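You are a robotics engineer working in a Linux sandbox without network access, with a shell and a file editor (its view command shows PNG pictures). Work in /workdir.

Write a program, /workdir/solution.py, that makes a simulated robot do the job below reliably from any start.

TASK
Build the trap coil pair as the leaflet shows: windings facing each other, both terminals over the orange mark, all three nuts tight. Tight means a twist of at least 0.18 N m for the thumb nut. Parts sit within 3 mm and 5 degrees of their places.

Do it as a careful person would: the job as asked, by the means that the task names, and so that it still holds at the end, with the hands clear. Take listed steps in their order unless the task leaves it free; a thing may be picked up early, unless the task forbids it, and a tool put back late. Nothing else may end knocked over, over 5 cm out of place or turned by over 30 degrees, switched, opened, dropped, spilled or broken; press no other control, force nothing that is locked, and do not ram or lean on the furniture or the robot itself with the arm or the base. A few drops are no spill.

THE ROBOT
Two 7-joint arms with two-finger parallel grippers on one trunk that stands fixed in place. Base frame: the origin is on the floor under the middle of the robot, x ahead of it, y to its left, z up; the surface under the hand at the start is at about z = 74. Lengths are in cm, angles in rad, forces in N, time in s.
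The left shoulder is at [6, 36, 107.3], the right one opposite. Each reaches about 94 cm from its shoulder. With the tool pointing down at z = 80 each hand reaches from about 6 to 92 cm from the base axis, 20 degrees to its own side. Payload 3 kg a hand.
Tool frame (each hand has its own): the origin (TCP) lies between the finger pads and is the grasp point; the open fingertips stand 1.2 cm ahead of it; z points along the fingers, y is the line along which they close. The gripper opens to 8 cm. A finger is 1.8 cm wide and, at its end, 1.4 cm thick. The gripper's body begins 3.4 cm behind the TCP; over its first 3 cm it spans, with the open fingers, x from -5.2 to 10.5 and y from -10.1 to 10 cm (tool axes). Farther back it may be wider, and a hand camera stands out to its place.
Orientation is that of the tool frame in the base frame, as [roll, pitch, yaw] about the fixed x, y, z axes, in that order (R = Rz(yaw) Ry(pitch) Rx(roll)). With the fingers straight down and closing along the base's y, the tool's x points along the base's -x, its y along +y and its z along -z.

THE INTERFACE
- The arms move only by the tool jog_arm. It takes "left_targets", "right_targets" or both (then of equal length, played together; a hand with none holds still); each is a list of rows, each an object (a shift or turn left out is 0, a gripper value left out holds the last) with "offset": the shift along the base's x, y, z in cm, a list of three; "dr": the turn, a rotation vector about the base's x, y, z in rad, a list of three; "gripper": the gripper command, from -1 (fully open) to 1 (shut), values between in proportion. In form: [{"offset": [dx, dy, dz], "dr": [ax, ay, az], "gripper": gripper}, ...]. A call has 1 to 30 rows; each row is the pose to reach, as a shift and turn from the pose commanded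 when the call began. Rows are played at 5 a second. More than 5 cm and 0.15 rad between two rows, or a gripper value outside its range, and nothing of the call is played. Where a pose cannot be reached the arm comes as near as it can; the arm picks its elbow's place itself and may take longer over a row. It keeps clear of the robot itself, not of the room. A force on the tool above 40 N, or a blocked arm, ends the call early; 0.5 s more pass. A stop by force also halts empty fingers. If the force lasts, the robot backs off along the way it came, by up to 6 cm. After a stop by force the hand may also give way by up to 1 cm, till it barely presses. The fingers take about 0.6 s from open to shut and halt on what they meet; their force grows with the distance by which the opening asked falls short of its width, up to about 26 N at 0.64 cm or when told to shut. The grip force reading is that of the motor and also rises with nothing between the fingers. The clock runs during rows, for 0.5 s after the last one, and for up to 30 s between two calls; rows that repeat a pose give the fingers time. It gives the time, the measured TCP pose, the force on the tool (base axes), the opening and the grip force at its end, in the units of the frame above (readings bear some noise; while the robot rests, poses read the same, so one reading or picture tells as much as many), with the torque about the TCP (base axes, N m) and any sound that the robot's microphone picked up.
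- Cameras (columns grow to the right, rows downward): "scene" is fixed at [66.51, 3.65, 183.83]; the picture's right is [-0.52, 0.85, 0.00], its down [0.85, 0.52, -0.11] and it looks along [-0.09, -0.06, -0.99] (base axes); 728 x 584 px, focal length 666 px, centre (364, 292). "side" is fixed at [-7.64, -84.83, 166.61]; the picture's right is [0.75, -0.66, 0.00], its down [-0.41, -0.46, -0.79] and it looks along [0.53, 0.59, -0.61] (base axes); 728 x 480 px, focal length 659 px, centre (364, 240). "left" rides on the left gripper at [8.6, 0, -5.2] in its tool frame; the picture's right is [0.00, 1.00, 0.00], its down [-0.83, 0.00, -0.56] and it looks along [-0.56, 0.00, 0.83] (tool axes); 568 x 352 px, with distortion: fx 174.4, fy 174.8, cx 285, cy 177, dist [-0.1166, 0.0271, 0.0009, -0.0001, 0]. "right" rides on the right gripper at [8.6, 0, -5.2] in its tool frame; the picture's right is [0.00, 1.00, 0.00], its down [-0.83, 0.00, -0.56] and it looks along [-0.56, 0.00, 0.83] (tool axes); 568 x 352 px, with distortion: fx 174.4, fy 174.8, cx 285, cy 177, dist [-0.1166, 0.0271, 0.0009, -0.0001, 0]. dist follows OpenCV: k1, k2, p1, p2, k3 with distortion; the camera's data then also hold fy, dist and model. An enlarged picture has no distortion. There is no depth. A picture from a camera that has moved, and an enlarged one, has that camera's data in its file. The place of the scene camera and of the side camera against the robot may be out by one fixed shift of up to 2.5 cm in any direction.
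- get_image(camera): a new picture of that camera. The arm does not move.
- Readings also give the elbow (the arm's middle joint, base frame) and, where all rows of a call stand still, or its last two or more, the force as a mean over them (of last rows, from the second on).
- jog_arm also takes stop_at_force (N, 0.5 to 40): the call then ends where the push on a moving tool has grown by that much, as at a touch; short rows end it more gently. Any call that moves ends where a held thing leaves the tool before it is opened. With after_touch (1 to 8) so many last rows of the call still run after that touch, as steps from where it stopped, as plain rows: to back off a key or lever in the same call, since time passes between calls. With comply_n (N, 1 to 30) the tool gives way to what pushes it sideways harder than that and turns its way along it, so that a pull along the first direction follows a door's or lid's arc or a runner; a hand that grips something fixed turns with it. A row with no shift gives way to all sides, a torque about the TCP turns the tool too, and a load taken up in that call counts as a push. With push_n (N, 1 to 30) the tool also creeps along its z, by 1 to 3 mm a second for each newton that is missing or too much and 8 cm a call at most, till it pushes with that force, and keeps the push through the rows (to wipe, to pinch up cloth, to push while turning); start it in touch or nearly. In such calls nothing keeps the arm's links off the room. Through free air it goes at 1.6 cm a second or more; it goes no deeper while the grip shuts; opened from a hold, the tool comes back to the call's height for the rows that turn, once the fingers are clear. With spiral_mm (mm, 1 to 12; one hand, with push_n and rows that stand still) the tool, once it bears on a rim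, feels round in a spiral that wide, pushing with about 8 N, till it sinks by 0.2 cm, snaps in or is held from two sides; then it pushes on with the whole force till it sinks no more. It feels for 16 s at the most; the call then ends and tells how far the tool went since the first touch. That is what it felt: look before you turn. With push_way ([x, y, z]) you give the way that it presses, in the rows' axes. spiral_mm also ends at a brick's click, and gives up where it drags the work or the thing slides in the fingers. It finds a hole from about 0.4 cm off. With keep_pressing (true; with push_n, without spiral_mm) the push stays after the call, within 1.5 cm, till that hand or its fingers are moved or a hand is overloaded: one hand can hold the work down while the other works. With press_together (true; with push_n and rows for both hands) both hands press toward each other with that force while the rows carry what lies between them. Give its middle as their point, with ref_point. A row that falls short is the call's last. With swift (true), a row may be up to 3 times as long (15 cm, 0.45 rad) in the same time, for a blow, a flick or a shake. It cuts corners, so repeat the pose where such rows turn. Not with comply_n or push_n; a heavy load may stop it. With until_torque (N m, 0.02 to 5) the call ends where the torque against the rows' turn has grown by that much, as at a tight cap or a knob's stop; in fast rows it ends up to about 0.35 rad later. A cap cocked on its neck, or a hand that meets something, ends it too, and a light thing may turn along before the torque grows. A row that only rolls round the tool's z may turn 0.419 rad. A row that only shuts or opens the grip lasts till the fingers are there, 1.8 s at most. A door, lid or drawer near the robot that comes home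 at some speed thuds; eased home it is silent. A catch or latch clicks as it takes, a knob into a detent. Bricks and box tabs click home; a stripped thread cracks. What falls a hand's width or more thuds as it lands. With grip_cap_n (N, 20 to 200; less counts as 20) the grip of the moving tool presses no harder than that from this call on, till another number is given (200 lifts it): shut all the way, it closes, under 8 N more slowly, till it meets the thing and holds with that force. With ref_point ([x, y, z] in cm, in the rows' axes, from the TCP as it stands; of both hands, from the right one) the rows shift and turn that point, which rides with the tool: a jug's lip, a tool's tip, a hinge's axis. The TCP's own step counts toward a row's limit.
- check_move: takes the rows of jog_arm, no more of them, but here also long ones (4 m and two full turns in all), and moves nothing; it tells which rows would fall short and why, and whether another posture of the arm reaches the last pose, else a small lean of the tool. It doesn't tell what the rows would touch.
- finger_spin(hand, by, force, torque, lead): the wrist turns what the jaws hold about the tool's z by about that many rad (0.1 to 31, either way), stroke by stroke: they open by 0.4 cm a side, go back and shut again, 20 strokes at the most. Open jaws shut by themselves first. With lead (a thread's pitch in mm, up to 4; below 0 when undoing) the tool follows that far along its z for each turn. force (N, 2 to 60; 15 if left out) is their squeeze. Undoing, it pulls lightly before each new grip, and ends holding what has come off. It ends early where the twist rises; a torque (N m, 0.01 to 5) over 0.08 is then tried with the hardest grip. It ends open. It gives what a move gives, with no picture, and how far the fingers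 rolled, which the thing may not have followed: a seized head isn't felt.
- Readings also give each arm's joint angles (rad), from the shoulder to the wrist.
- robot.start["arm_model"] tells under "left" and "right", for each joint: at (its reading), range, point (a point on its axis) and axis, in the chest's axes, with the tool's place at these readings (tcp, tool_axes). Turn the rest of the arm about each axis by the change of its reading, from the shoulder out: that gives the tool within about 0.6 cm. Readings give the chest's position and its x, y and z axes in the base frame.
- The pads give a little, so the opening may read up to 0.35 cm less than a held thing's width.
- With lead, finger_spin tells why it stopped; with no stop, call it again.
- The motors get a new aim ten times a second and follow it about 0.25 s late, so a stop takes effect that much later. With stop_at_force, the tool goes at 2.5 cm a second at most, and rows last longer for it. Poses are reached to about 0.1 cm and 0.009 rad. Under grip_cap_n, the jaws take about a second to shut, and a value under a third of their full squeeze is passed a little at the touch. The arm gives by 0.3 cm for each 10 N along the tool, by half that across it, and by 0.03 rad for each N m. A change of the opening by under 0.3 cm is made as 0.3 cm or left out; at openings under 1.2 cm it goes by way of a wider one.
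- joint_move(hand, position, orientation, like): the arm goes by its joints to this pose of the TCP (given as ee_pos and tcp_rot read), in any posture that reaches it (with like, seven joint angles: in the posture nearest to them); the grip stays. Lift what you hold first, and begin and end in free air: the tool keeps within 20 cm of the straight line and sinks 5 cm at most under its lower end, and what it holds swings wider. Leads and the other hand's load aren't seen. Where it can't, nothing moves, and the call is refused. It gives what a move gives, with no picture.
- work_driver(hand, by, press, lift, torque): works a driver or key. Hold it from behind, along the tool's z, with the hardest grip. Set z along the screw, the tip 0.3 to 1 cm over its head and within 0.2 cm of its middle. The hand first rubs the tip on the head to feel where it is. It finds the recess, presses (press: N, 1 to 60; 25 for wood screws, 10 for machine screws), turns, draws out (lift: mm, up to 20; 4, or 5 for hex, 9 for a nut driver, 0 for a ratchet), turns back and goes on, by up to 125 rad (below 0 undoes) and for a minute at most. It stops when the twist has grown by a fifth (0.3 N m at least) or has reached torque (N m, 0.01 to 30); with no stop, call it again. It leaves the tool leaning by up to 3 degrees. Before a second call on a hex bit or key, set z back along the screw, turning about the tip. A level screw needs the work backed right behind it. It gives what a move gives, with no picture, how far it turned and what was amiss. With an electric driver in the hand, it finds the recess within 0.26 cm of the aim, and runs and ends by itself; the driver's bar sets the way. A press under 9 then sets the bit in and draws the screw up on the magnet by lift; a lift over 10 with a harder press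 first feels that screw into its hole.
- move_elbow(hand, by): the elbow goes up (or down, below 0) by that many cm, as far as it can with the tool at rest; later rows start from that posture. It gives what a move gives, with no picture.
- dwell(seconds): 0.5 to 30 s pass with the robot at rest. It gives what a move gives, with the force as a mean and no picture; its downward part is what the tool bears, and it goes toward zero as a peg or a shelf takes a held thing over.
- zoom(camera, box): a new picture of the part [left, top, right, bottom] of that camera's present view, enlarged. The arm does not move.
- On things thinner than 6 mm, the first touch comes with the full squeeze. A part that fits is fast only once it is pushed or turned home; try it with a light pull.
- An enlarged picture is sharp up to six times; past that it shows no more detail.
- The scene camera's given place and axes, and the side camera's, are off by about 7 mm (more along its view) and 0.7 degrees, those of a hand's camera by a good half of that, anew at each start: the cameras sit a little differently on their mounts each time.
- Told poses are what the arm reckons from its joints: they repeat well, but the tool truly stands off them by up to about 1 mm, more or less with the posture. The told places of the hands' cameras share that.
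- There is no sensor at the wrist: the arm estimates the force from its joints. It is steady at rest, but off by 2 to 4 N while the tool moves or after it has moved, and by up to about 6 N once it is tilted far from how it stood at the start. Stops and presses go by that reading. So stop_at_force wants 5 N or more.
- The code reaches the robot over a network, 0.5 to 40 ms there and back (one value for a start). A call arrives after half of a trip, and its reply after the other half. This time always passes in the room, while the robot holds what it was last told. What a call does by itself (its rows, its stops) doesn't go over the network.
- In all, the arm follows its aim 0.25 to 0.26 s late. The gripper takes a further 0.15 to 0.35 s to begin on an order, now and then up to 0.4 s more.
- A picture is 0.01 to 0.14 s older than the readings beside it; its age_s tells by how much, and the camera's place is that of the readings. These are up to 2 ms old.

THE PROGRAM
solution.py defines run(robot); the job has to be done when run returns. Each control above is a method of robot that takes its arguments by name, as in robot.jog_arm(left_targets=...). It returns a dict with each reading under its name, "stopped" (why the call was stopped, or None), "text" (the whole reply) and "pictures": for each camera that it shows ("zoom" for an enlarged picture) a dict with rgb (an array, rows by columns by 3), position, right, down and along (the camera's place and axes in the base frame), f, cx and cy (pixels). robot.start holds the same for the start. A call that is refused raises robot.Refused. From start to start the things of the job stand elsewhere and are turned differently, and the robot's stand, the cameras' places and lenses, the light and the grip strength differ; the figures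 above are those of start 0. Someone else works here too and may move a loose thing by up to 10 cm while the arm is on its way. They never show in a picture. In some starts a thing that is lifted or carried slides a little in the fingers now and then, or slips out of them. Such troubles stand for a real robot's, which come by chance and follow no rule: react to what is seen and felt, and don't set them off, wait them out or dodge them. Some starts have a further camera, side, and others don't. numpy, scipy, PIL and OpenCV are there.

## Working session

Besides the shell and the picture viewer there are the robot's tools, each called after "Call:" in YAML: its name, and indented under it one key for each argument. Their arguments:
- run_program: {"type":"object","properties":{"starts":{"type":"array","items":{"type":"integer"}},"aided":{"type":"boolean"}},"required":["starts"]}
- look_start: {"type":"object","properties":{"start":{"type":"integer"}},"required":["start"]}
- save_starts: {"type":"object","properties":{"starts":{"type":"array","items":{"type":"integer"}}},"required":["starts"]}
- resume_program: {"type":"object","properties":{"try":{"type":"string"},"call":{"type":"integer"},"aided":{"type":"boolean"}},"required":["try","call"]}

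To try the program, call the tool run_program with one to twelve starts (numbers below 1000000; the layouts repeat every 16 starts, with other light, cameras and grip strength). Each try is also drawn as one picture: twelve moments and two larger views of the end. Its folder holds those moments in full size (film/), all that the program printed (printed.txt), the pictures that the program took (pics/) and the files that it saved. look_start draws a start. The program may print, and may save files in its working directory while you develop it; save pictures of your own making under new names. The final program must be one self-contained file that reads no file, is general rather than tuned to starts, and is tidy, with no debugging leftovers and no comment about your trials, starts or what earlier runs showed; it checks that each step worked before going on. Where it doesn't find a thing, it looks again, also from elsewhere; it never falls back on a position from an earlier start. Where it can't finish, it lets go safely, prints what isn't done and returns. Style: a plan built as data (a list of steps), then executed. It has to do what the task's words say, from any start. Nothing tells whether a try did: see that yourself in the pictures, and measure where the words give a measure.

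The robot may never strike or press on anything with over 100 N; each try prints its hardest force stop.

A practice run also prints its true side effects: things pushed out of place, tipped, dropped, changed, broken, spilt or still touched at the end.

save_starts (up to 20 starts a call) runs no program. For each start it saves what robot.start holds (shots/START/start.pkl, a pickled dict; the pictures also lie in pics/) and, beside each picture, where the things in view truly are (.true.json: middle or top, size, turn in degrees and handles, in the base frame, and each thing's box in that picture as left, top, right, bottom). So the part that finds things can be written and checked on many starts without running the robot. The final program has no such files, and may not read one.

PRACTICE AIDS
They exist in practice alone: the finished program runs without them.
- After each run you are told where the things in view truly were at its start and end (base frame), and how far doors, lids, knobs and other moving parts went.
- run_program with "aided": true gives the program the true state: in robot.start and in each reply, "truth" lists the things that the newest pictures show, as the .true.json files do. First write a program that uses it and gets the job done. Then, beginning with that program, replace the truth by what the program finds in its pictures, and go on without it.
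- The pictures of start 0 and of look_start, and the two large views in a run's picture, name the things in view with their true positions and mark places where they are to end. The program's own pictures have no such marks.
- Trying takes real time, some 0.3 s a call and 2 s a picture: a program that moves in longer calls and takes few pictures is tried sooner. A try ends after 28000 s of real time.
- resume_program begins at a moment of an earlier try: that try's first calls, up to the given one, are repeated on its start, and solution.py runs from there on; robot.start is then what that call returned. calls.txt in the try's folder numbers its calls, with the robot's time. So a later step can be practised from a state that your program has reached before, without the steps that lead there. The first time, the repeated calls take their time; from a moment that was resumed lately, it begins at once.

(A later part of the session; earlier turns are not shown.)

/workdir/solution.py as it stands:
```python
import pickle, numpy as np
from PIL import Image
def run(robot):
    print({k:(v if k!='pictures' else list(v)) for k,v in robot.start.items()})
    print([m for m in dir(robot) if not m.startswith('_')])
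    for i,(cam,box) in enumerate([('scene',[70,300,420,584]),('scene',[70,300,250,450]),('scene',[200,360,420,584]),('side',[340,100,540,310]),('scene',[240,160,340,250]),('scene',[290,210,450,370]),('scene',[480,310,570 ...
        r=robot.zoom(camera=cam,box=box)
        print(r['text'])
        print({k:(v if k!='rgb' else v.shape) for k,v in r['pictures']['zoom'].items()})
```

View /workdir/tmp/a.png

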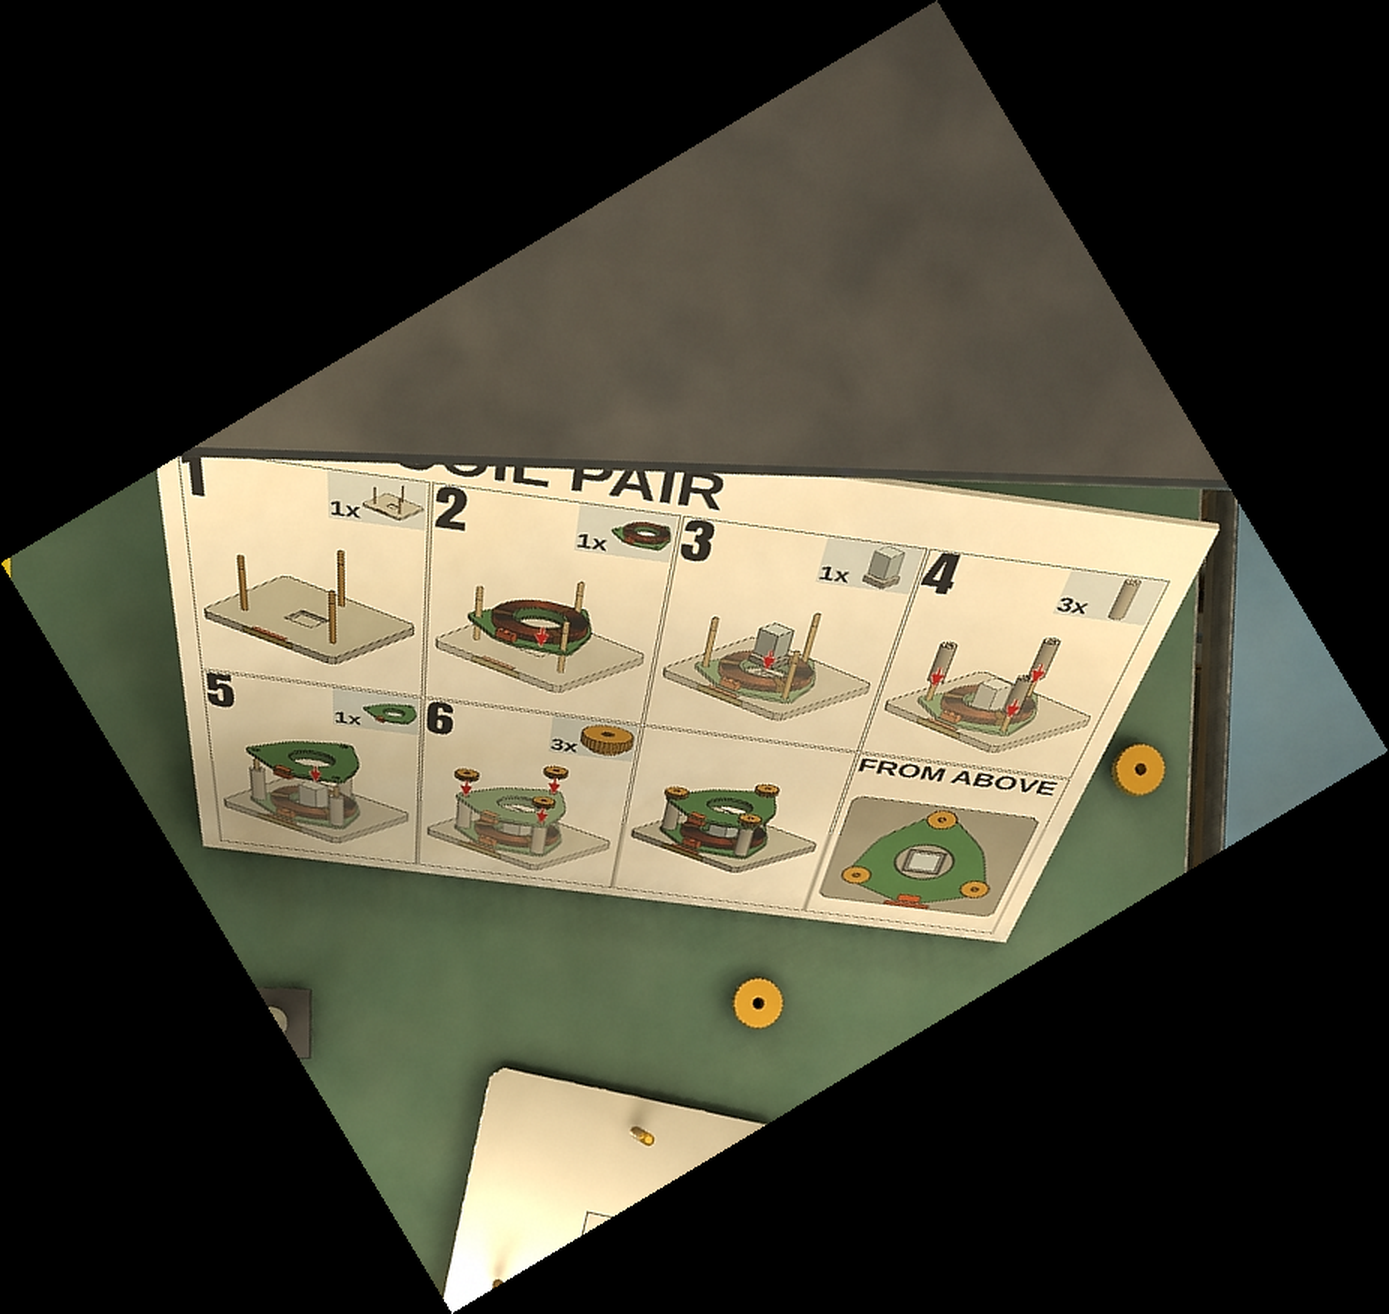

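View /workdir/tmp/b.png

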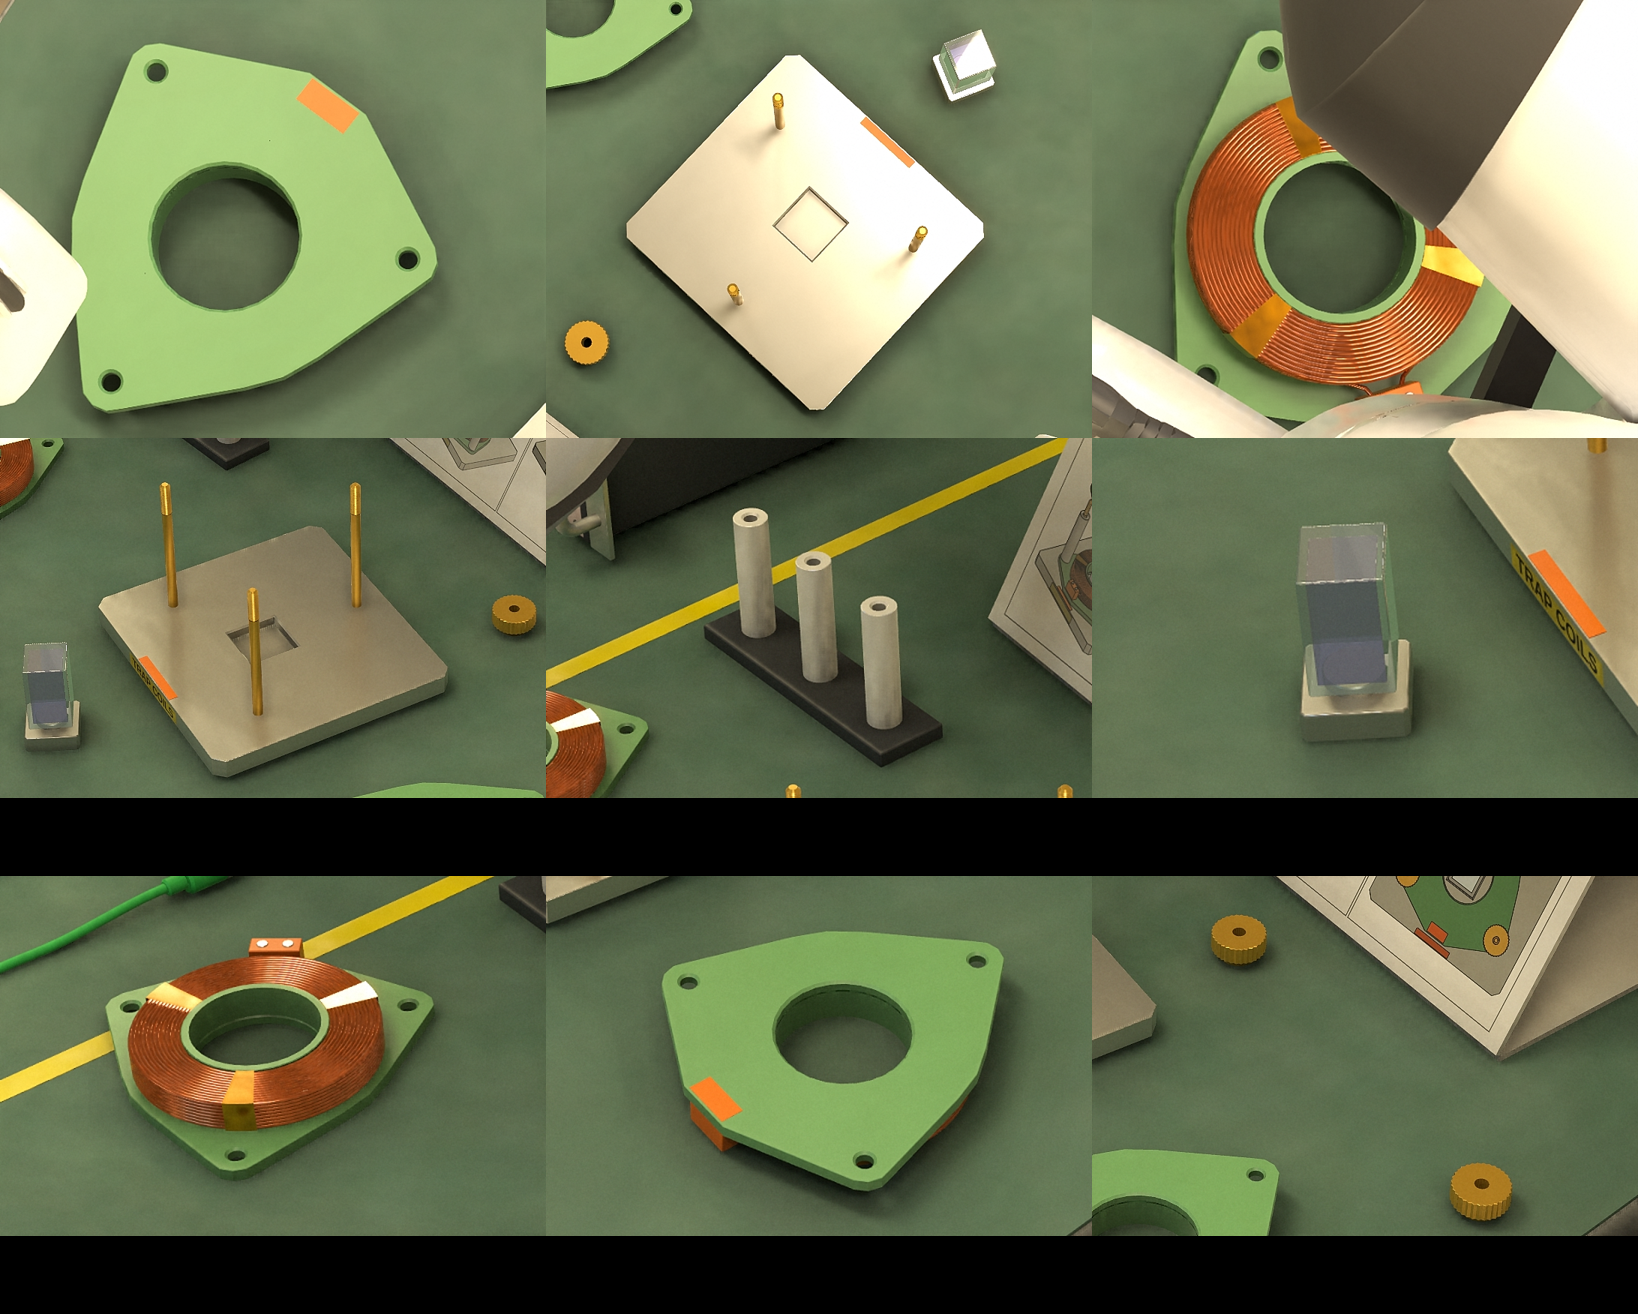

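```bash
cd /workdir; cat > tmp/ls.py <<'EOF'
import json,glob,pickle,sys
import numpy as np
for s in range(16):
    st=pickle.load(open(f'shots/{s}/start.pkl','rb'))
    T={}
    for f in glob.glob(f'shots/{s}/pics/*.true.json'):
        for t in json.load(open(f))['things']:
            if 'centre' in t: T[(t['name'],tuple(t['centre']))]=t
    print('--',s,list(st['pictures']),st['left_ee_pos'],st['right_ee_pos'],st['chest position'],'scene',st['pictures']['scene']['position'],st['pictures']['scene']['f'],st['pictures']['scene']['rgb'].shape, 'hf',st['pictures']['left']['f'],st['pictures']['right']['f'])
    o=''
    for k in sorted(T):
        t=T[k]
        if t['name'] in('coil base','trap coil','science cell','thumb nut','spacer stand','coil leaflet'):
            o+=f"{t['name'].split()[-1]}({t['centre'][0]},{t['centre'][1]},{t['foot_top_z'][0]};{t.get('yaw'):.0f}{'F' if t.get('tilt') else ''}) "
    print('   ',o)
    print('    other:',sorted({k[0] for k in T}-{'coil base','trap coil','science cell','thumb nut','spacer stand','coil leaflet','coil spacer'}))
EOF
python3 tmp/ls.py
python3 -c "
import pickle
from PIL import Image
for j in range(2):
  W=Image.new('RGB',(486*4,390*2))
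  for k in range(8):
    st=pickle.load(open(f'shots/{j*8+k}/start.pkl','rb'))
    W.paste(Image.fromarray(st['pictures']['scene']['rgb']).resize((486,390),Image.LANCZOS),(k%4*486,k//4*390))
  W.save(f'tmp/s{j}.png')
"
```

```text
-- 0 ['scene', 'right', 'left', 'side'] [63.36, 21.49, 103.37] [61.12, -24.84, 109.15] [0.02, 0.01, 107.3] scene [ 66.51   3.65 183.83] 666.3 (584, 728, 3) hf 174.4 174.4
    base(56.6,-2.9,74.0;-101) leaflet(84.0,-3.6,74.0;-96) cell(43.4,0.1,74.0;53) stand(67.6,19.6,74.0;-90) nut(65.1,-29.2,74.0;28) nut(68.9,-10.4,74.0;52) nut(81.3,-30.1,74.0;-62) coil(52.1,23.1,74.0;139) coil(52.4,-22.1,74.0;85F) 
    other: ['green patch lead', 'green plug', 'red plug']
-- 1 ['scene', 'right', 'left', 'side'] [54.78, 15.74, 111.28] [61.21, -29.82, 105.86] [0.0, -0.0, 107.31] scene [ 47.99 -11.23 170.46] 802.3 (584, 728, 3) hf 174.4 174.4
    base(72.1,-8.3,74.0;-79) cell(80.5,-25.0,74.0;114) nut(55.6,-9.9,74.0;24) nut(72.0,5.7,74.0;37) nut(86.0,-10.1,74.0;-113) coil(61.7,-28.7,74.0;80F) coil(65.1,17.2,74.0;-102) 
    other: ['green patch lead', 'green plug']
-- 2 ['scene', 'right', 'left', 'side'] [60.33, 28.76, 111.37] [55.08, -20.1, 101.87] [-0.02, -0.0, 107.28] scene [ 20.87  12.07 171.54] 652.9 (584, 728, 3) hf 174.4 174.4
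    base(55.1,-4.8,74.0;-94) leaflet(89.7,-13.3,74.0;-98) cell(38.7,-8.8,74.0;-121) stand(72.6,5.1,74.0;-90) nut(66.4,4.8,74.0;-159) nut(67.0,-15.9,74.0;-175) nut(68.7,-21.2,74.0;18) coil(53.2,-27.0,74.0;84F) coil(54.0,18.3,74.0;-45) 
    other: ['green patch lead', 'green plug', 'red plug']
-- 3 ['scene', 'right', 'left', 'side'] [54.76, 25.2, 104.65] [56.81, -27.1, 102.41] [-0.01, 0.01, 107.29] scene [ 12.33   8.27 197.64] 802.3 (584, 728, 3) hf 174.4 174.4
    base(54.2,-6.8,74.0;-7) cell(65.7,-18.8,74.0;-111) stand(70.1,11.0,74.0;-109) nut(39.0,-27.0,74.0;-33) nut(67.7,-24.3,74.0;-133) nut(72.3,-4.7,74.0;107) coil(54.5,-26.9,74.0;84F) coil(54.9,14.4,74.0;-63) 
    other: ['green patch lead', 'green plug', 'red patch lead', 'red plug']
-- 4 ['scene', 'right', 'left', 'side'] [66.99, 12.13, 110.05] [55.63, -27.66, 105.8] [-0.0, 0.01, 107.31] scene [ 38.11  -4.36 170.03] 671.3 (584, 728, 3) hf 174.4 174.4
    base(52.6,-10.0,74.0;4) leaflet(89.8,-5.5,74.0;-86) cell(71.0,-29.2,74.0;159) stand(69.5,6.3,74.0;-118) nut(38.4,-2.9,74.0;163) nut(65.2,-16.2,74.0;156) nut(70.7,-9.1,74.0;-174) coil(51.3,-28.2,74.0;99F) coil(53.0,14.3,74.0;-71) 
    other: ['green plug']
-- 5 ['scene', 'right', 'left', 'side'] [59.83, 13.54, 104.88] [50.58, -31.47, 107.58] [0.01, -0.0, 107.3] scene [ 76.06 -25.45 174.13] 741.7 (584, 728, 3) hf 174.4 174.4
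    base(68.2,-8.2,74.0;29) cell(52.6,-33.3,74.0;-76) stand(79.2,11.2,74.0;-96) nut(76.7,-28.5,74.0;136) nut(77.2,-34.8,74.0;141) nut(80.0,-22.9,74.0;-121) coil(57.7,17.7,74.0;-49) coil(64.6,-28.6,74.0;76F) 
    other: ['green patch lead', 'green plug', 'red plug']
-- 6 ['scene', 'right', 'left', 'side'] [51.69, 14.35, 104.91] [53.74, -22.02, 107.9] [0.0, 0.0, 107.3] scene [ 37.15  -0.61 176.58] 578.2 (584, 728, 3) hf 174.4 174.4
    base(57.2,-9.3,74.0;-99) cell(43.1,-0.1,74.0;14) stand(70.5,10.1,74.0;-114) nut(39.9,-22.2,74.0;-3) nut(45.0,-9.0,74.0;-141) nut(70.4,-7.9,74.0;180) coil(55.9,-27.8,74.0;81F) coil(56.6,13.4,74.0;-4) 
    other: ['green patch lead', 'green plug', 'red plug']
-- 7 ['scene', 'right', 'left', 'side'] [63.11, 24.38, 110.08] [61.76, -30.97, 105.86] [-0.01, 0.01, 107.3] scene [ 40.13  -2.49 175.55] 634.8 (584, 728, 3) hf 174.4 174.4
    base(65.1,-3.6,74.0;-104) cell(47.3,3.0,74.0;35) stand(75.5,18.0,74.0;-71) nut(45.6,-10.4,74.0;-145) nut(74.2,-20.9,74.0;-147) nut(78.8,-10.4,74.0;87) coil(58.9,18.5,74.0;122) coil(62.2,-23.2,74.0;82F) 
    other: ['green patch lead', 'green plug', 'red plug']
-- 8 ['scene', 'right', 'left', 'side'] [53.0, 22.11, 110.66] [59.01, -27.54, 110.97] [0.0, 0.01, 107.29] scene [4.0520e+01 1.2000e-01 1.7219e+02] 649.6 (584, 728, 3) hf 174.4 174.4
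    base(67.3,0.6,74.0;-92) cell(55.4,8.7,74.0;-154) nut(55.4,-14.7,74.0;156) nut(81.7,-8.9,74.0;72) nut(81.8,-20.1,74.0;90) coil(58.7,24.2,74.0;-146) coil(69.8,-18.6,74.0;76F) 
    other: ['green patch lead', 'green plug']
-- 9 ['scene', 'right', 'left', 'side'] [54.09, 31.78, 109.52] [51.96, -20.19, 107.53] [0.01, 0.0, 107.29] scene [ 38.99   8.59 172.42] 623.4 (584, 728, 3) hf 174.4 174.4
    base(60.3,2.6,74.0;-66) cell(45.2,5.2,74.0;17) stand(63.7,22.2,74.0;-71) nut(44.1,-23.5,74.0;-93) nut(46.1,-7.1,74.0;57) nut(68.5,-15.8,74.0;-113) coil(49.6,30.4,74.0;-97) coil(54.0,-17.1,74.0;89F) 
    other: ['green patch lead', 'green plug', 'red patch lead', 'red plug']
-- 10 ['scene', 'right', 'left', 'side'] [58.84, 16.49, 105.21] [51.89, -21.39, 102.32] [0.0, 0.0, 107.32] scene [ 87.89   8.07 170.8 ] 685.0 (584, 728, 3) hf 174.4 174.4
    base(57.3,-6.1,74.0;-96) leaflet(87.7,1.5,74.0;-93) cell(70.0,-14.8,74.0;64) stand(70.8,15.4,74.0;-106) nut(43.1,-7.8,74.0;-6) nut(68.2,-24.6,74.0;-16) nut(77.7,-31.3,74.0;21) coil(55.0,17.5,74.0;-17) coil(56.7,-24.6,74.0;96F) 
    other: ['green patch lead', 'green plug', 'red plug']
-- 11 ['scene', 'right', 'left', 'side'] [48.98, 20.8, 111.47] [62.07, -24.03, 108.8] [0.0, -0.01, 107.29] scene [ 43.71  -0.54 174.46] 615.3 (584, 728, 3) hf 174.4 174.4
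    base(53.0,5.6,74.0;5) cell(71.0,2.6,74.0;-119) nut(53.5,-15.6,74.0;-159) nut(66.1,-4.6,74.0;-167) nut(80.4,-12.2,74.0;-105) coil(60.9,23.7,74.0;-170) coil(66.0,-21.4,74.0;72F) 
    other: ['green patch lead', 'green plug']
-- 12 ['scene', 'right', 'left', 'side'] [61.41, 29.38, 106.08] [65.06, -12.98, 106.53] [-0.01, 0.01, 107.32] scene [ 56.45  15.78 177.55] 681.0 (584, 728, 3) hf 174.4 174.4
    base(62.6,7.1,74.0;-86) leaflet(85.0,13.4,74.0;-97) cell(46.6,6.6,74.0;-150) stand(68.1,24.6,74.0;-91) nut(40.8,-7.9,74.0;30) nut(44.1,1.2,74.0;-79) nut(78.9,-16.4,74.0;160) coil(57.8,25.2,74.0;91) coil(59.2,-14.0,74.0;88F) 
    other: ['green patch lead', 'green plug', 'red plug']
-- 13 ['scene', 'right', 'left', 'side'] [47.98, 24.72, 108.47] [62.74, -28.35, 106.4] [0.01, 0.01, 107.3] scene [ 36.6   16.84 171.97] 676.2 (584, 728, 3) hf 174.4 174.4
    base(58.7,-5.6,74.0;88) cell(54.9,8.8,74.0;-38) nut(70.6,-6.5,74.0;165) nut(76.7,-2.5,74.0;-7) nut(78.7,-28.0,74.0;119) coil(65.0,-22.0,74.0;85F) coil(66.3,21.9,74.0;-168) 
    other: ['green patch lead', 'green plug', 'red patch lead']
-- 14 ['scene', 'right', 'left', 'side'] [64.31, 15.28, 111.61] [55.37, -24.04, 112.08] [0.0, 0.01, 107.3] scene [ 32.93  -1.73 172.89] 643.4 (584, 728, 3) hf 174.4 174.4
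    base(66.3,-10.9,74.0;0) cell(48.2,-16.5,74.0;92) stand(76.0,5.3,74.0;-104) nut(47.7,-21.3,74.0;83) nut(76.2,-31.9,74.0;141) nut(78.9,-12.4,74.0;20) coil(59.6,-28.2,74.0;95F) coil(61.5,11.4,74.0;18) 
    other: ['green patch lead', 'green plug']
-- 15 ['scene', 'right', 'left', 'side'] [52.49, 21.18, 108.93] [58.13, -29.35, 111.24] [-0.0, -0.01, 107.3] scene [ 34.66  -9.   177.28] 612.6 (584, 728, 3) hf 174.4 174.4
    base(59.3,-7.8,74.0;-33) cell(39.8,-3.9,74.0;-90) stand(65.1,17.7,74.0;-89) nut(64.5,7.2,74.0;-102) nut(66.7,-24.3,74.0;11) nut(74.4,-23.6,74.0;49) coil(48.5,17.4,74.0;32) coil(53.1,-27.5,74.0;99F) 
    other: ['green patch lead', 'green plug', 'red patch lead', 'red plug']
```

View /workdir/tmp/s0.png

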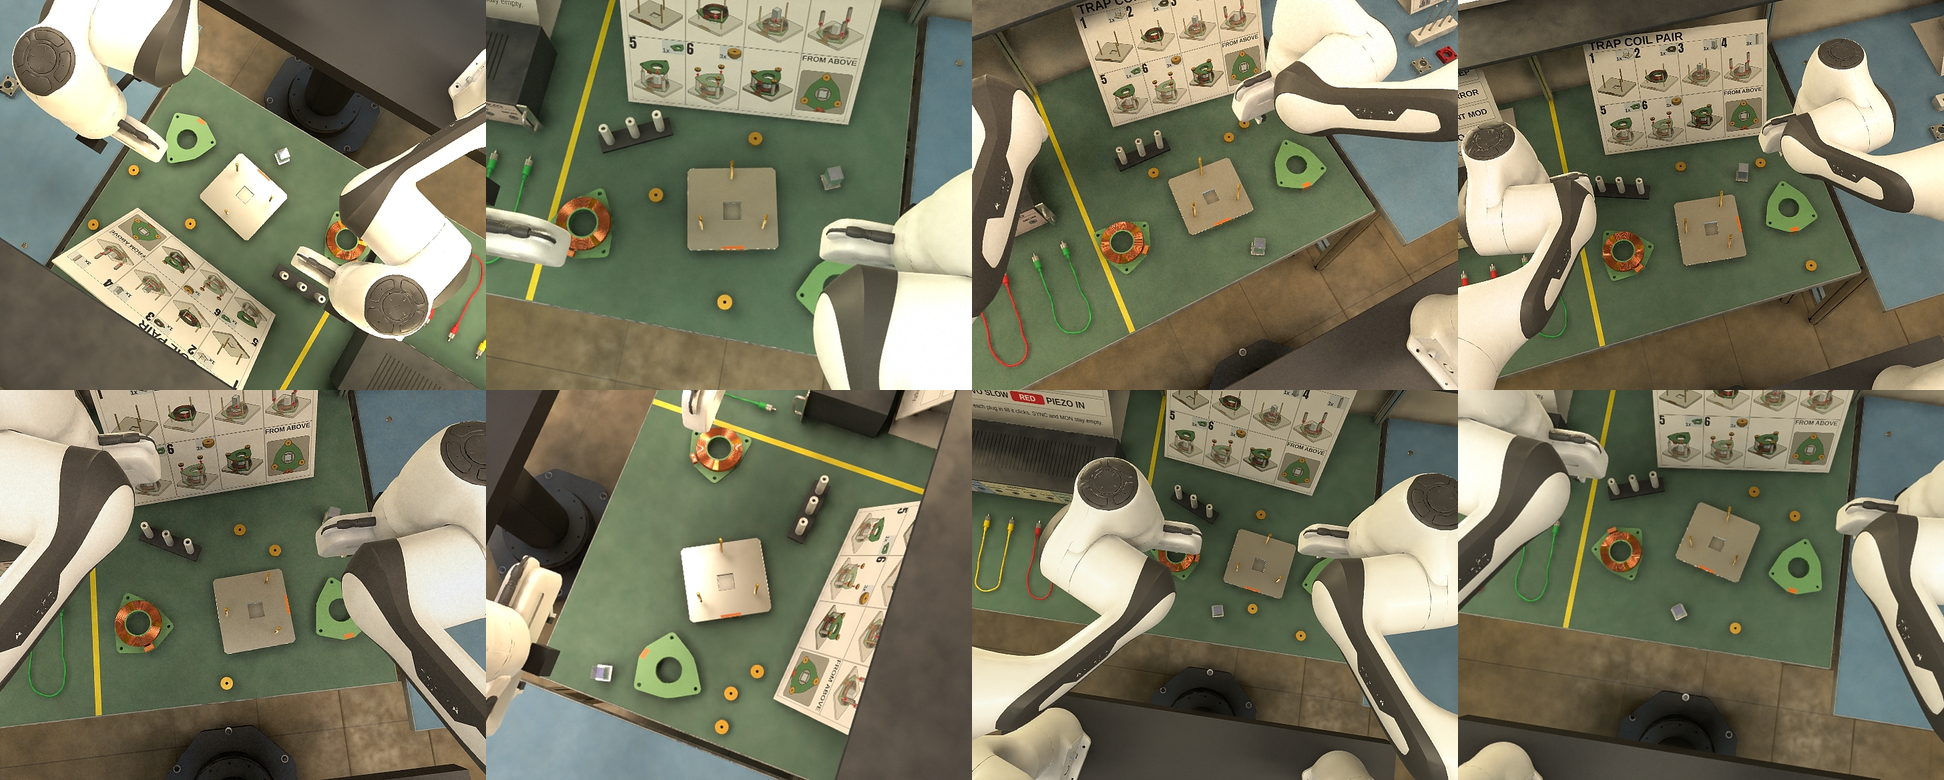

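View /workdir/tmp/s1.png

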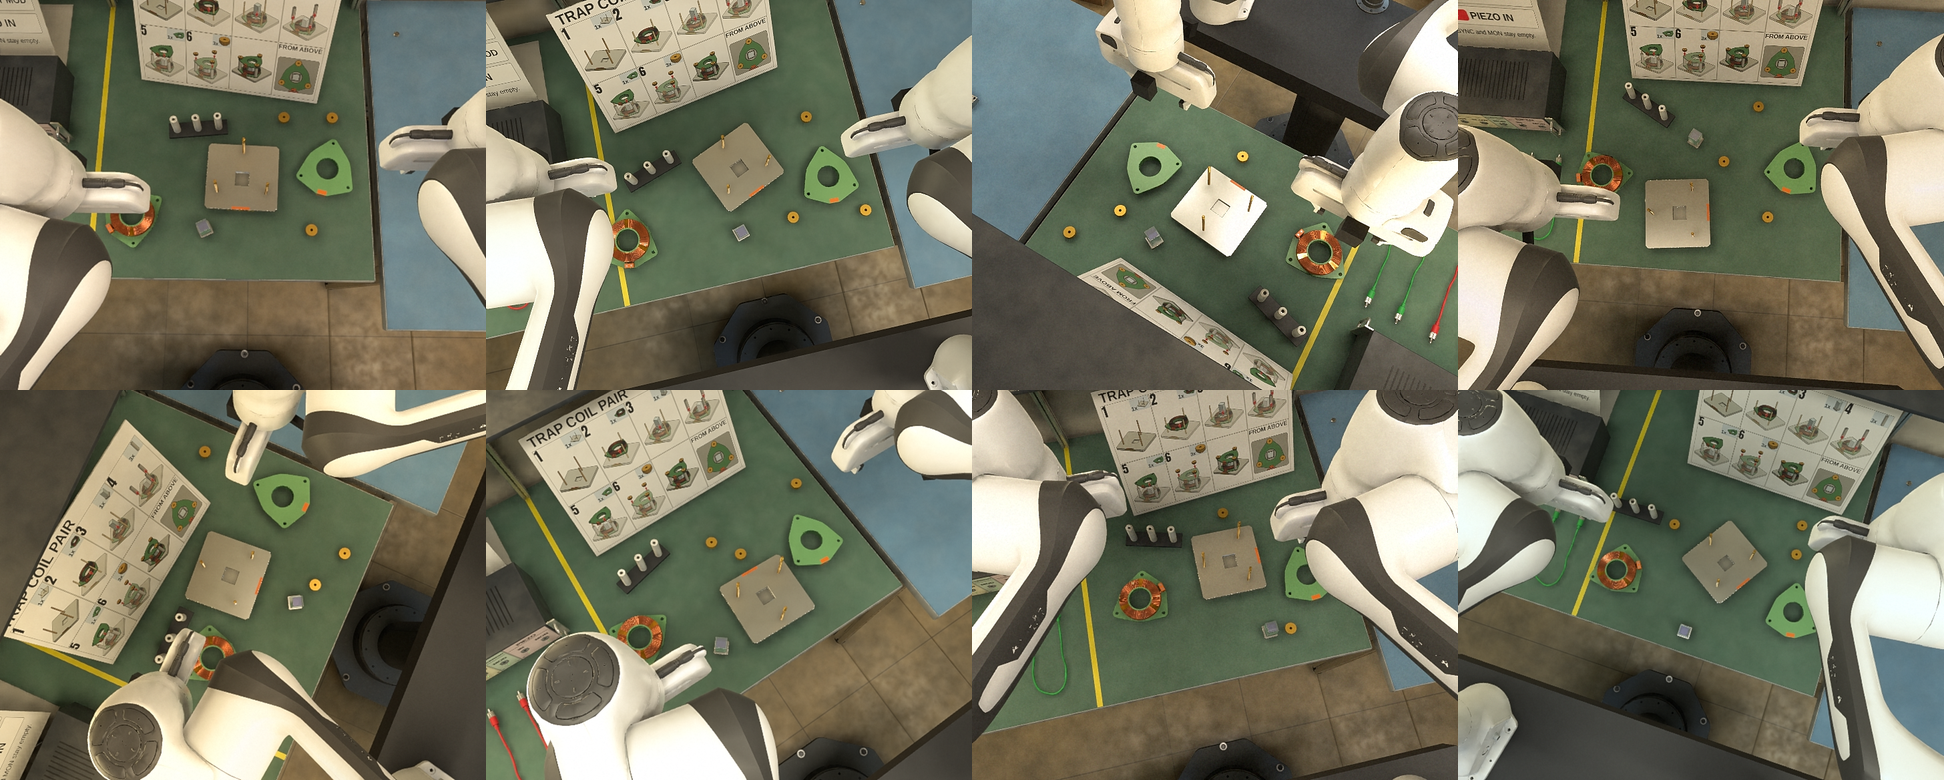

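```bash
cd /workdir; python3 - <<'EOF'
import json,glob
for s in range(16):
    T={}
    for f in glob.glob(f'shots/{s}/pics/*.true.json'):
        for t in json.load(open(f))['things']:
            if t['name']=='coil spacer': T[tuple(t['centre'][:2])]=t
    print(s,sorted(T))
EOF
mkdir -p dev; cat > dev/lib0.py <<'EOF'
import pickle, os, math, numpy as np, cv2
from scipy.spatial.transform import Rotation as Rot
R0=np.diag([-1.,1,-1])
def Rz(a): return Rot.from_rotvec([0,0,a]).as_matrix()
def Ry(a): return Rot.from_rotvec([0,a,0]).as_matrix()
def Rx(a): return Rot.from_rotvec([a,0,0]).as_matrix()
D=math.radians
class Bot:
    def __init__(s,robot):
        s.r=robot; s.last=robot.start; s.shots=[]; s.truth=robot.start.get('truth')
    def pose(s,h):
        return np.array(s.last[h+'_ee_pos']),Rot.from_euler('xyz',s.last[h+'_tcp_rot']).as_matrix()
    def upd(s,r):
        s.last={**s.last,**r}; return r
    def go(s,h,p,R=None,grip=None,step=4.,turn=.14,hold=0,**kw):
        p0,Ra=s.pose(h)
        if R is None: R=Ra
        d=np.array(p,float)-p0; w=Rot.from_matrix(R@Ra.T).as_rotvec()
        n=max(1,int(np.ceil(max(np.linalg.norm(d)/step,np.linalg.norm(w)/turn))))
        if n+hold>30:
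            s.go(h,p0+d/2,Rot.from_rotvec(w/2).as_matrix()@Ra,grip,step,turn,**kw)
            return s.go(h,p,R,grip,step,turn,hold,**kw)
        rows=[dict(offset=(d*min(k,n)/n).tolist(),dr=(w*min(k,n)/n).tolist()) for k in range(1,n+1+hold)]
        if grip is not None:
            for r in rows: r['gripper']=grip
        r=s.upd(s.r.jog_arm(**{h+'_targets':rows},**kw))
        p1,R1=s.pose(h)
        print('go',h,np.round(p,2),'err',np.round(p1-p,2),round(float(np.linalg.norm(Rot.from_matrix(R@R1.T).as_rotvec())),3),'F',r[h+'_ft_force'],'op',r[h+'_opening'],r['stopped'] or '',list(r.get('pictures',{})))
        return r
    def zoom(s,cam,box,tag=''):
        r=s.r.zoom(camera=cam,box=[float(b) for b in box]); p=r['pictures']['zoom']
        s.shots.append(dict(tag=tag,cam=cam,pic=p,pose={h:s.pose(h) for h in('left','right')},box=box,truth=r.get('truth')))
        return p
    def zoom_at(s,h,P,mag,tag=''):
        p,R=s.pose(h); c=p+R@[8.6,0,-5.2]
        A=np.array([[0,1,0],[-.827,0,-.562],[-.562,0,.827]])@R.T
        q=A@(np.array(P)-c); u=285+174.4*q[0]/q[2]; v=177+174.4*q[1]/q[2]
        w,hh=284/mag,176/mag
        u=np.clip(u,w,568-w); v=np.clip(v,hh,352-hh)
        return s.zoom(h,[u-w,v-hh,u+w,v+hh],tag)
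    def save(s):
        pickle.dump(s.shots,open('shots.pkl','wb'))
EOF
cat dev/lib0.py > solution.py; cat >> solution.py <<'EOF'
def run(robot):
    print(os.getcwd(), os.path.exists('/workdir/dev/lib0.py'))
    b=Bot(robot)
    r=b.go('left',[45,40,104],R0)
    print(r['text'])
    # upper coil from several yaws
    C=np.array([52.4,-22.1,75.8])
    for yaw in (0,-80,0,90,170,90):
        R=Rz(D(yaw))@R0
        b.go('right',C+Rz(D(yaw))@[-3,0,9]+[0,0,3],R,hold=2)
        b.zoom_at('right',C,2.0,f'up{yaw}')
    B=np.array([56.6,-2.9,77])
    for yaw in (90,0,-60):
        R=Rz(D(yaw))@R0
        b.go('right',B+Rz(D(yaw))@[-3,0,15],R,hold=2)
        b.zoom_at('right',B,1.6,f'base{yaw}')
    b.go('right',[42,0,92],R0,hold=2)
    b.go('right',[42,0,84],R0,hold=2)
    b.zoom_at('right',[43.4,.1,77],4,'cell')
    b.go('right',[42,0,92],R0,hold=2)
    b.go('right',[63,-29,92],R0,hold=2)
    b.go('right',[63,-29,80],R0,hold=2)
    b.zoom_at('right',[65.1,-29.2,75],6,'nut')
    b.zoom('right',[0,0,568,352],'full')
    b.go('right',[55,-25,100],R0,hold=2)
    C=np.array([52.1,23.1,75.8])
    b.go('left',C+[-3,0,20],R0)
    for yaw in (0,80,0,-90,-170,-90,0):
        R=Rz(D(yaw))@R0
        b.go('left',C+Rz(D(yaw))@[-3,0,12],R,hold=2)
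        b.zoom_at('left',C,2.0,f'low{yaw}')
    b.go('left',[65,19.6,86],R0,hold=2)
    b.zoom_at('left',[67.6,19.6,78.5],2.5,'spacer')
    b.go('left',[52,22,103],R0,hold=2)
    b.go('left',[52,22,103],R0@Rx(D(-50))@Rz(0),hold=2)
    r=b.r.get_image(camera='side'); r=b.r.get_image(camera='scene'); r=b.r.get_image(camera='left')
    b.save()
EOF
```

```text
0 [(67.5, 14.8), (67.6, 19.6), (67.6, 24.4)]
1 [(80.8, 16.4), (83.0, 12.1), (85.1, 7.8)]
2 [(72.6, 0.3), (72.6, 5.1), (72.6, 9.9)]
3 [(68.5, 6.5), (70.1, 11.0), (71.7, 15.5)]
4 [(67.2, 2.1), (69.5, 6.3), (71.7, 10.6)]
5 [(78.7, 6.4), (79.2, 11.2), (79.7, 16.0)]
6 [(68.6, 5.8), (70.5, 10.1), (72.5, 14.5)]
7 [(74.0, 22.6), (75.5, 18.0), (77.1, 13.5)]
8 [(78.6, 15.7), (79.0, 10.9), (79.4, 6.1)]
9 [(62.1, 26.7), (63.7, 22.2), (65.2, 17.6)]
10 [(69.5, 10.8), (70.8, 15.4), (72.1, 20.0)]
11 [(76.3, 10.6), (78.8, 14.7), (81.3, 18.9)]
12 [(68.0, 19.8), (68.1, 24.6), (68.2, 29.4)]
13 [(78.9, 18.5), (80.0, 13.8), (81.2, 9.1)]
14 [(74.8, 0.6), (76.0, 5.3), (77.2, 9.9)]
15 [(65.0, 22.5), (65.1, 12.9), (65.1, 17.7)]
```

Call:
run_program:
  starts: [0]
  aided: true

```text
start 0: the program ran to its end; ended at 67 s after 50 calls; force stops 0; side effects: none; picture: runs/003_start0/film.png
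truly, at the start (base frame, cm): coil base middle [56.6, -2.9, 79.2], turned -101.0 degrees; trap coil middle [52.1, 23.1, 74.9], turned 139.0 degrees; science cell middle [43.4, 0.1, 76.8], turned 53.0 degrees; trap coil middle [52.4, -22.1, 74.9], turned 85.0 degrees; coil spacer middle [67.6, 24.4, 77.9], turned -90.0 degrees; coil spacer middle [67.6, 19.6, 77.9], turned -90.0 degrees; coil spacer middle [67.5, 14.8, 77.9], turned -90.0 degrees; thumb nut middle [65.1, -29.2, 74.7], turned 28.0 degrees; thumb nut middle [81.3, -30.1, 74.7], turned -62.0 degrees; thumb nut middle [68.9, -10.4, 74.7], turned 52.0 degrees; spacer stand middle [67.6, 19.6, 75.1], turned -90.0 degrees; green plug middle [58.1, 35.2, 74.6], turned -90.0 degrees; green plug middle [58.1, 41.8, 74.6], turned -90.0 degrees; green patch lead middle [47.1, 38.5, 74.3]; coil leaflet middle [84.0, -3.6, 87.3], turned -96.0 degrees; red plug middle [58.1, 49.2, 74.6], turned -90.0 degrees
truly, at the end (base frame, cm): coil base middle [56.6, -2.9, 79.2], turned -101.0 degrees; trap coil middle [52.1, 23.1, 74.9], turned 139.0 degrees; science cell middle [43.4, 0.1, 76.8], turned 53.0 degrees; trap coil middle [52.4, -22.1, 74.9], turned 85.0 degrees; coil spacer middle [67.6, 24.4, 77.9], turned -90.0 degrees; coil spacer middle [67.6, 19.6, 77.9], turned -90.0 degrees; coil spacer middle [67.5, 14.8, 77.9], turned -90.0 degrees; thumb nut middle [65.1, -29.2, 74.7], turned 28.0 degrees; thumb nut middle [81.3, -30.1, 74.7], turned -62.0 degrees; thumb nut middle [68.9, -10.4, 74.7], turned 52.0 degrees; green plug middle [58.1, 35.2, 74.6], turned -90.0 degrees; spacer stand middle [67.6, 19.6, 75.1], turned -90.0 degrees; green patch lead middle [47.1, 38.5, 74.3]; green plug middle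 [58.1, 41.8, 74.6], turned -90.0 degrees; coil leaflet middle [84.0, -3.6, 87.3], turned -96.0 degrees; red plug middle [58.1, 49.2, 74.6], turned -90.0 degrees
orce: 0.1
right_joint angles: [0.113, 0.03, 0.087, 1.979, -0.003, 1.133, 0.201]
right_elbow: [15.01, -34.3, 138.59]
left joints allow a turn about the tool's z of: [4.363, -2.967]
chest position: [0.04, -0.0, 107.3]
chest axes: [[1.0, 0.0001, -0.0002], [-0.0001, 1.0, 0.0], [0.0002, 0.0, 1.0]]
go right [ 49.4 -22.1  87.8] err [-0.02  0.01  0.07] 0.002 F [0.3, 0.6, 0.4] op 8.0  []
go right [ 51.88 -19.15  87.8 ] err [ 0.04  0.01 -0.07] 0.002 F [-1.6, -0.4, 0.0] op 8.0  []
go right [ 49.4 -22.1  87.8] err [-0.02  0.03  0.03] 0.004 F [-0.1, 1.4, -0.1] op 8.0  []
go right [ 52.4 -25.1  87.8] err [ 0.   -0.02 -0.02] 0.006 F [0.0, 0.7, -0.5] op 8.0  []
go right [ 55.35 -22.62  87.8 ] err [-0.04 -0.04 -0.01] 0.003 F [-1.2, -0.2, -0.2] op 8.0  []
go right [ 52.4 -25.1  87.8] err [ 0.01 -0.02  0.02] 0.001 F [0.7, 0.9, -0.2] op 8.0  []
go right [56.6 -5.9 92. ] err [0.   0.04 0.02] 0.002 F [-0.1, 0.0, 0.4] op 8.0  []
go right [53.6 -2.9 92. ] err [ 0.04  0.02 -0.01] 0.005 F [0.9, 0.0, 0.8] op 8.0  []
go right [55.1 -0.3 92. ] err [ 0.02  0.03 -0.02] 0.004 F [-0.7, -0.2, -0.6] op 8.0  []
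go right [42  0 92] err [-0.02 -0.05 -0.01] 0.006 F [0.2, 0.3, 0.4] op 8.0  []
go right [42  0 84] err [0.01 0.01 0.03] 0.007 F [-1.2, 1.1, 0.8] op 8.0  []
go right [42  0 92] err [-0.08 -0.05 -0.04] 0.006 F [0.0, 0.6, -0.4] op 8.0  []
go right [ 63 -29  92] err [0.09 0.05 0.03] 0.002 F [-0.6, -0.2, 0.8] op 8.0  []
go right [ 63 -29  80] err [-0.03 -0.03 -0.03] 0.004 F [0.1, 0.2, 1.3] op 8.0  []
go right [ 55 -25 100] err [0.02 0.07 0.03] 0.008 F [-0.3, 0.9, -0.1] op 8.0  []
go left [49.1 23.1 95.8] err [-0.08  0.03 -0.02] 0.003 F [0.4, 0.7, -0.3] op 8.0  []
go left [49.1 23.1 87.8] err [0.08 0.02 0.05] 0.001 F [0.2, 0.0, 0.0] op 8.0  []
go left [51.58 20.15 87.8 ] err [ 0.   -0.07 -0.01] 0.004 F [0.3, -0.6, -0.8] op 8.0  []
go left [49.1 23.1 87.8] err [0.01 0.06 0.01] 0.003 F [1.2, -1.9, -0.6] op 8.0  []
go left [52.1 26.1 87.8] err [ 0.   -0.03 -0.02] 0.007 F [-0.3, -1.2, -1.5] op 8.0  []
go left [55.05 23.62 87.8 ] err [-0.    0.01  0.01] 0.012 F [-0.1, 1.7, -0.4] op 8.0  []
go left [52.1 26.1 87.8] err [0.01 0.   0.02] 0.006 F [0.4, -0.7, -0.1] op 8.0  []
go left [49.1 23.1 87.8] err [-0.09  0.01 -0.01] 0.005 F [0.4, 0.0, -1.5] op 8.0  []
go left [65.  19.6 86. ] err [ 0.03 -0.01 -0.03] 0.002 F [1.1, 0.5, -0.7] op 8.0  []
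go left [ 52  22 103] err [0.02 0.02 0.01] 0.009 F [0.4, -0.1, -1.4] op 8.0  []
go left [ 52  22 103] err [0.05 0.01 0.04] 0.006 F [-1.2, 1.3, -1.8] op 8.0  []
```

```bash
cd /workdir; ls runs/003_start0 runs/003_start0/pics | tr '\n' ' '; head -3 runs/003_start0/printed.txt; head -5 runs/003_start0/calls.txt | cut -c1-300; cat > dev/mont.py <<'EOF'
import sys,pickle
from PIL import Image, ImageDraw
def mont(ims,out,cols=3,scale=1.0,tags=None):
    ims=[Image.fromarray(i) if not isinstance(i,Image.Image) else i for i in ims]
    w=int(max(i.width for i in ims)*scale); h=int(max(i.height for i in ims)*scale)
    W=Image.new('RGB',(w*cols,h*((len(ims)+cols-1)//cols)))
    for k,i in enumerate(ims):
        i=i.convert('RGB').resize((int(i.width*scale),int(i.height*scale)),Image.LANCZOS)
        if tags: ImageDraw.Draw(i).text((3,3),str(tags[k]),fill=(255,255,0))
        W.paste(i,(k%cols*w,k//cols*h))
    W.save(out)
if __name__=='__main__':
    out,cols,scale=sys.argv[1],int(sys.argv[2]),float(sys.argv[3])
    mont([Image.open(f) for f in sys.argv[4:]],out,cols,scale,[f.split('/')[-1] for f in sys.argv[4:]])
EOF
python3 - <<'EOF'
import sys,pickle; sys.path.insert(0,'dev')
from mont import mont
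S=pickle.load(open('runs/003_start0/shots.pkl','rb'))
print([(i,s['tag']) for i,s in enumerate(S)])
k=[0,4,7,8,9,10,11,12,19]
mont([S[i]['pic']['rgb'] for i in k],'tmp/a.png',3,1,[S[i]['tag'] for i in k])
print({k:v for k,v in S[0]['pic'].items() if k!='rgb'},S[0]['box'])
EOF
```

```text
runs/003_start0: calls.txt film film.png pics printed.txt shots.pkl solution.py  runs/003_start0/pics: 000_left.json 000_left.png 000_right.json 000_right.png 000_scene.json 000_scene.png 000_side.json 000_side.png 003_zoom.json 003_zoom.png 006_zoom.json 006_zoom.png 008_zoom.json 008_zoom.png 011_zoom.json 011_zoom.png 013_zoom.json 013_zoom.png 016_zoom.json 016_zoom.png 018_zoom.json 018_zoom.png 021_zoom.json 021_zoom.png 023_zoom.json 023_zoom.png 027_zoom.json 027_zoom.png 032_zoom.json 032_zoom.png 033_zoom.json 033_zoom.png 038_zoom.json 038_zoom.png 040_zoom.json 040_zoom.png 043_zoom.json 043_zoom.png 045_zoom.json 045_zoom.png 048_zoom.json 048_zoom.png 050_zoom.json 050_zoom.png 053_zoom.json 053_zoom.png 055_zoom.json 055_zoom.png 059_side.json 059_side.png 060_scene.json 060_scene.png 061_left.json 061_left.png /workdir/runs/003_start0 True
go left [ 45  40 104] err [ 0.04 -0.06 -0.05] 0.004 F [1.4, 0.3, -1.0] op 8.0  []
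clock: 2.0
1 2.0 s jog_arm
2 4.3 s jog_arm
3 4.3 s zoom
4 7.2 s jog_arm
5 7.2 s zoom
[(0, 'up0'), (1, 'up-80'), (2, 'up0'), (3, 'up90'), (4, 'up170'), (5, 'up90'), (6, 'base90'), (7, 'base0'), (8, 'base-60'), (9, 'cell'), (10, 'nut'), (11, 'full'), (12, 'low0'), (13, 'low80'), (14, 'low0'), (15, 'low-90'), (16, 'low-170'), (17, 'low-90'), (18, 'low0'), (19, 'spacer')]
{'position': array([ 40.68, -22.  ,  93.01]), 'right': array([-1.7e-03,  1.0e+00, -2.0e-04]), 'down': array([0.827 , 0.0016, 0.5623]), 'along': array([ 5.623e-01,  7.000e-04, -8.269e-01]), 'f': 314.4, 'cx': 284.2, 'cy': 177.6, 'age_s': 0.044} [np.float64(142.81596010276024), np.float64(88.19548287785926), np.float64(426.81596010276024), np.float64(264.19548287785926)]
```

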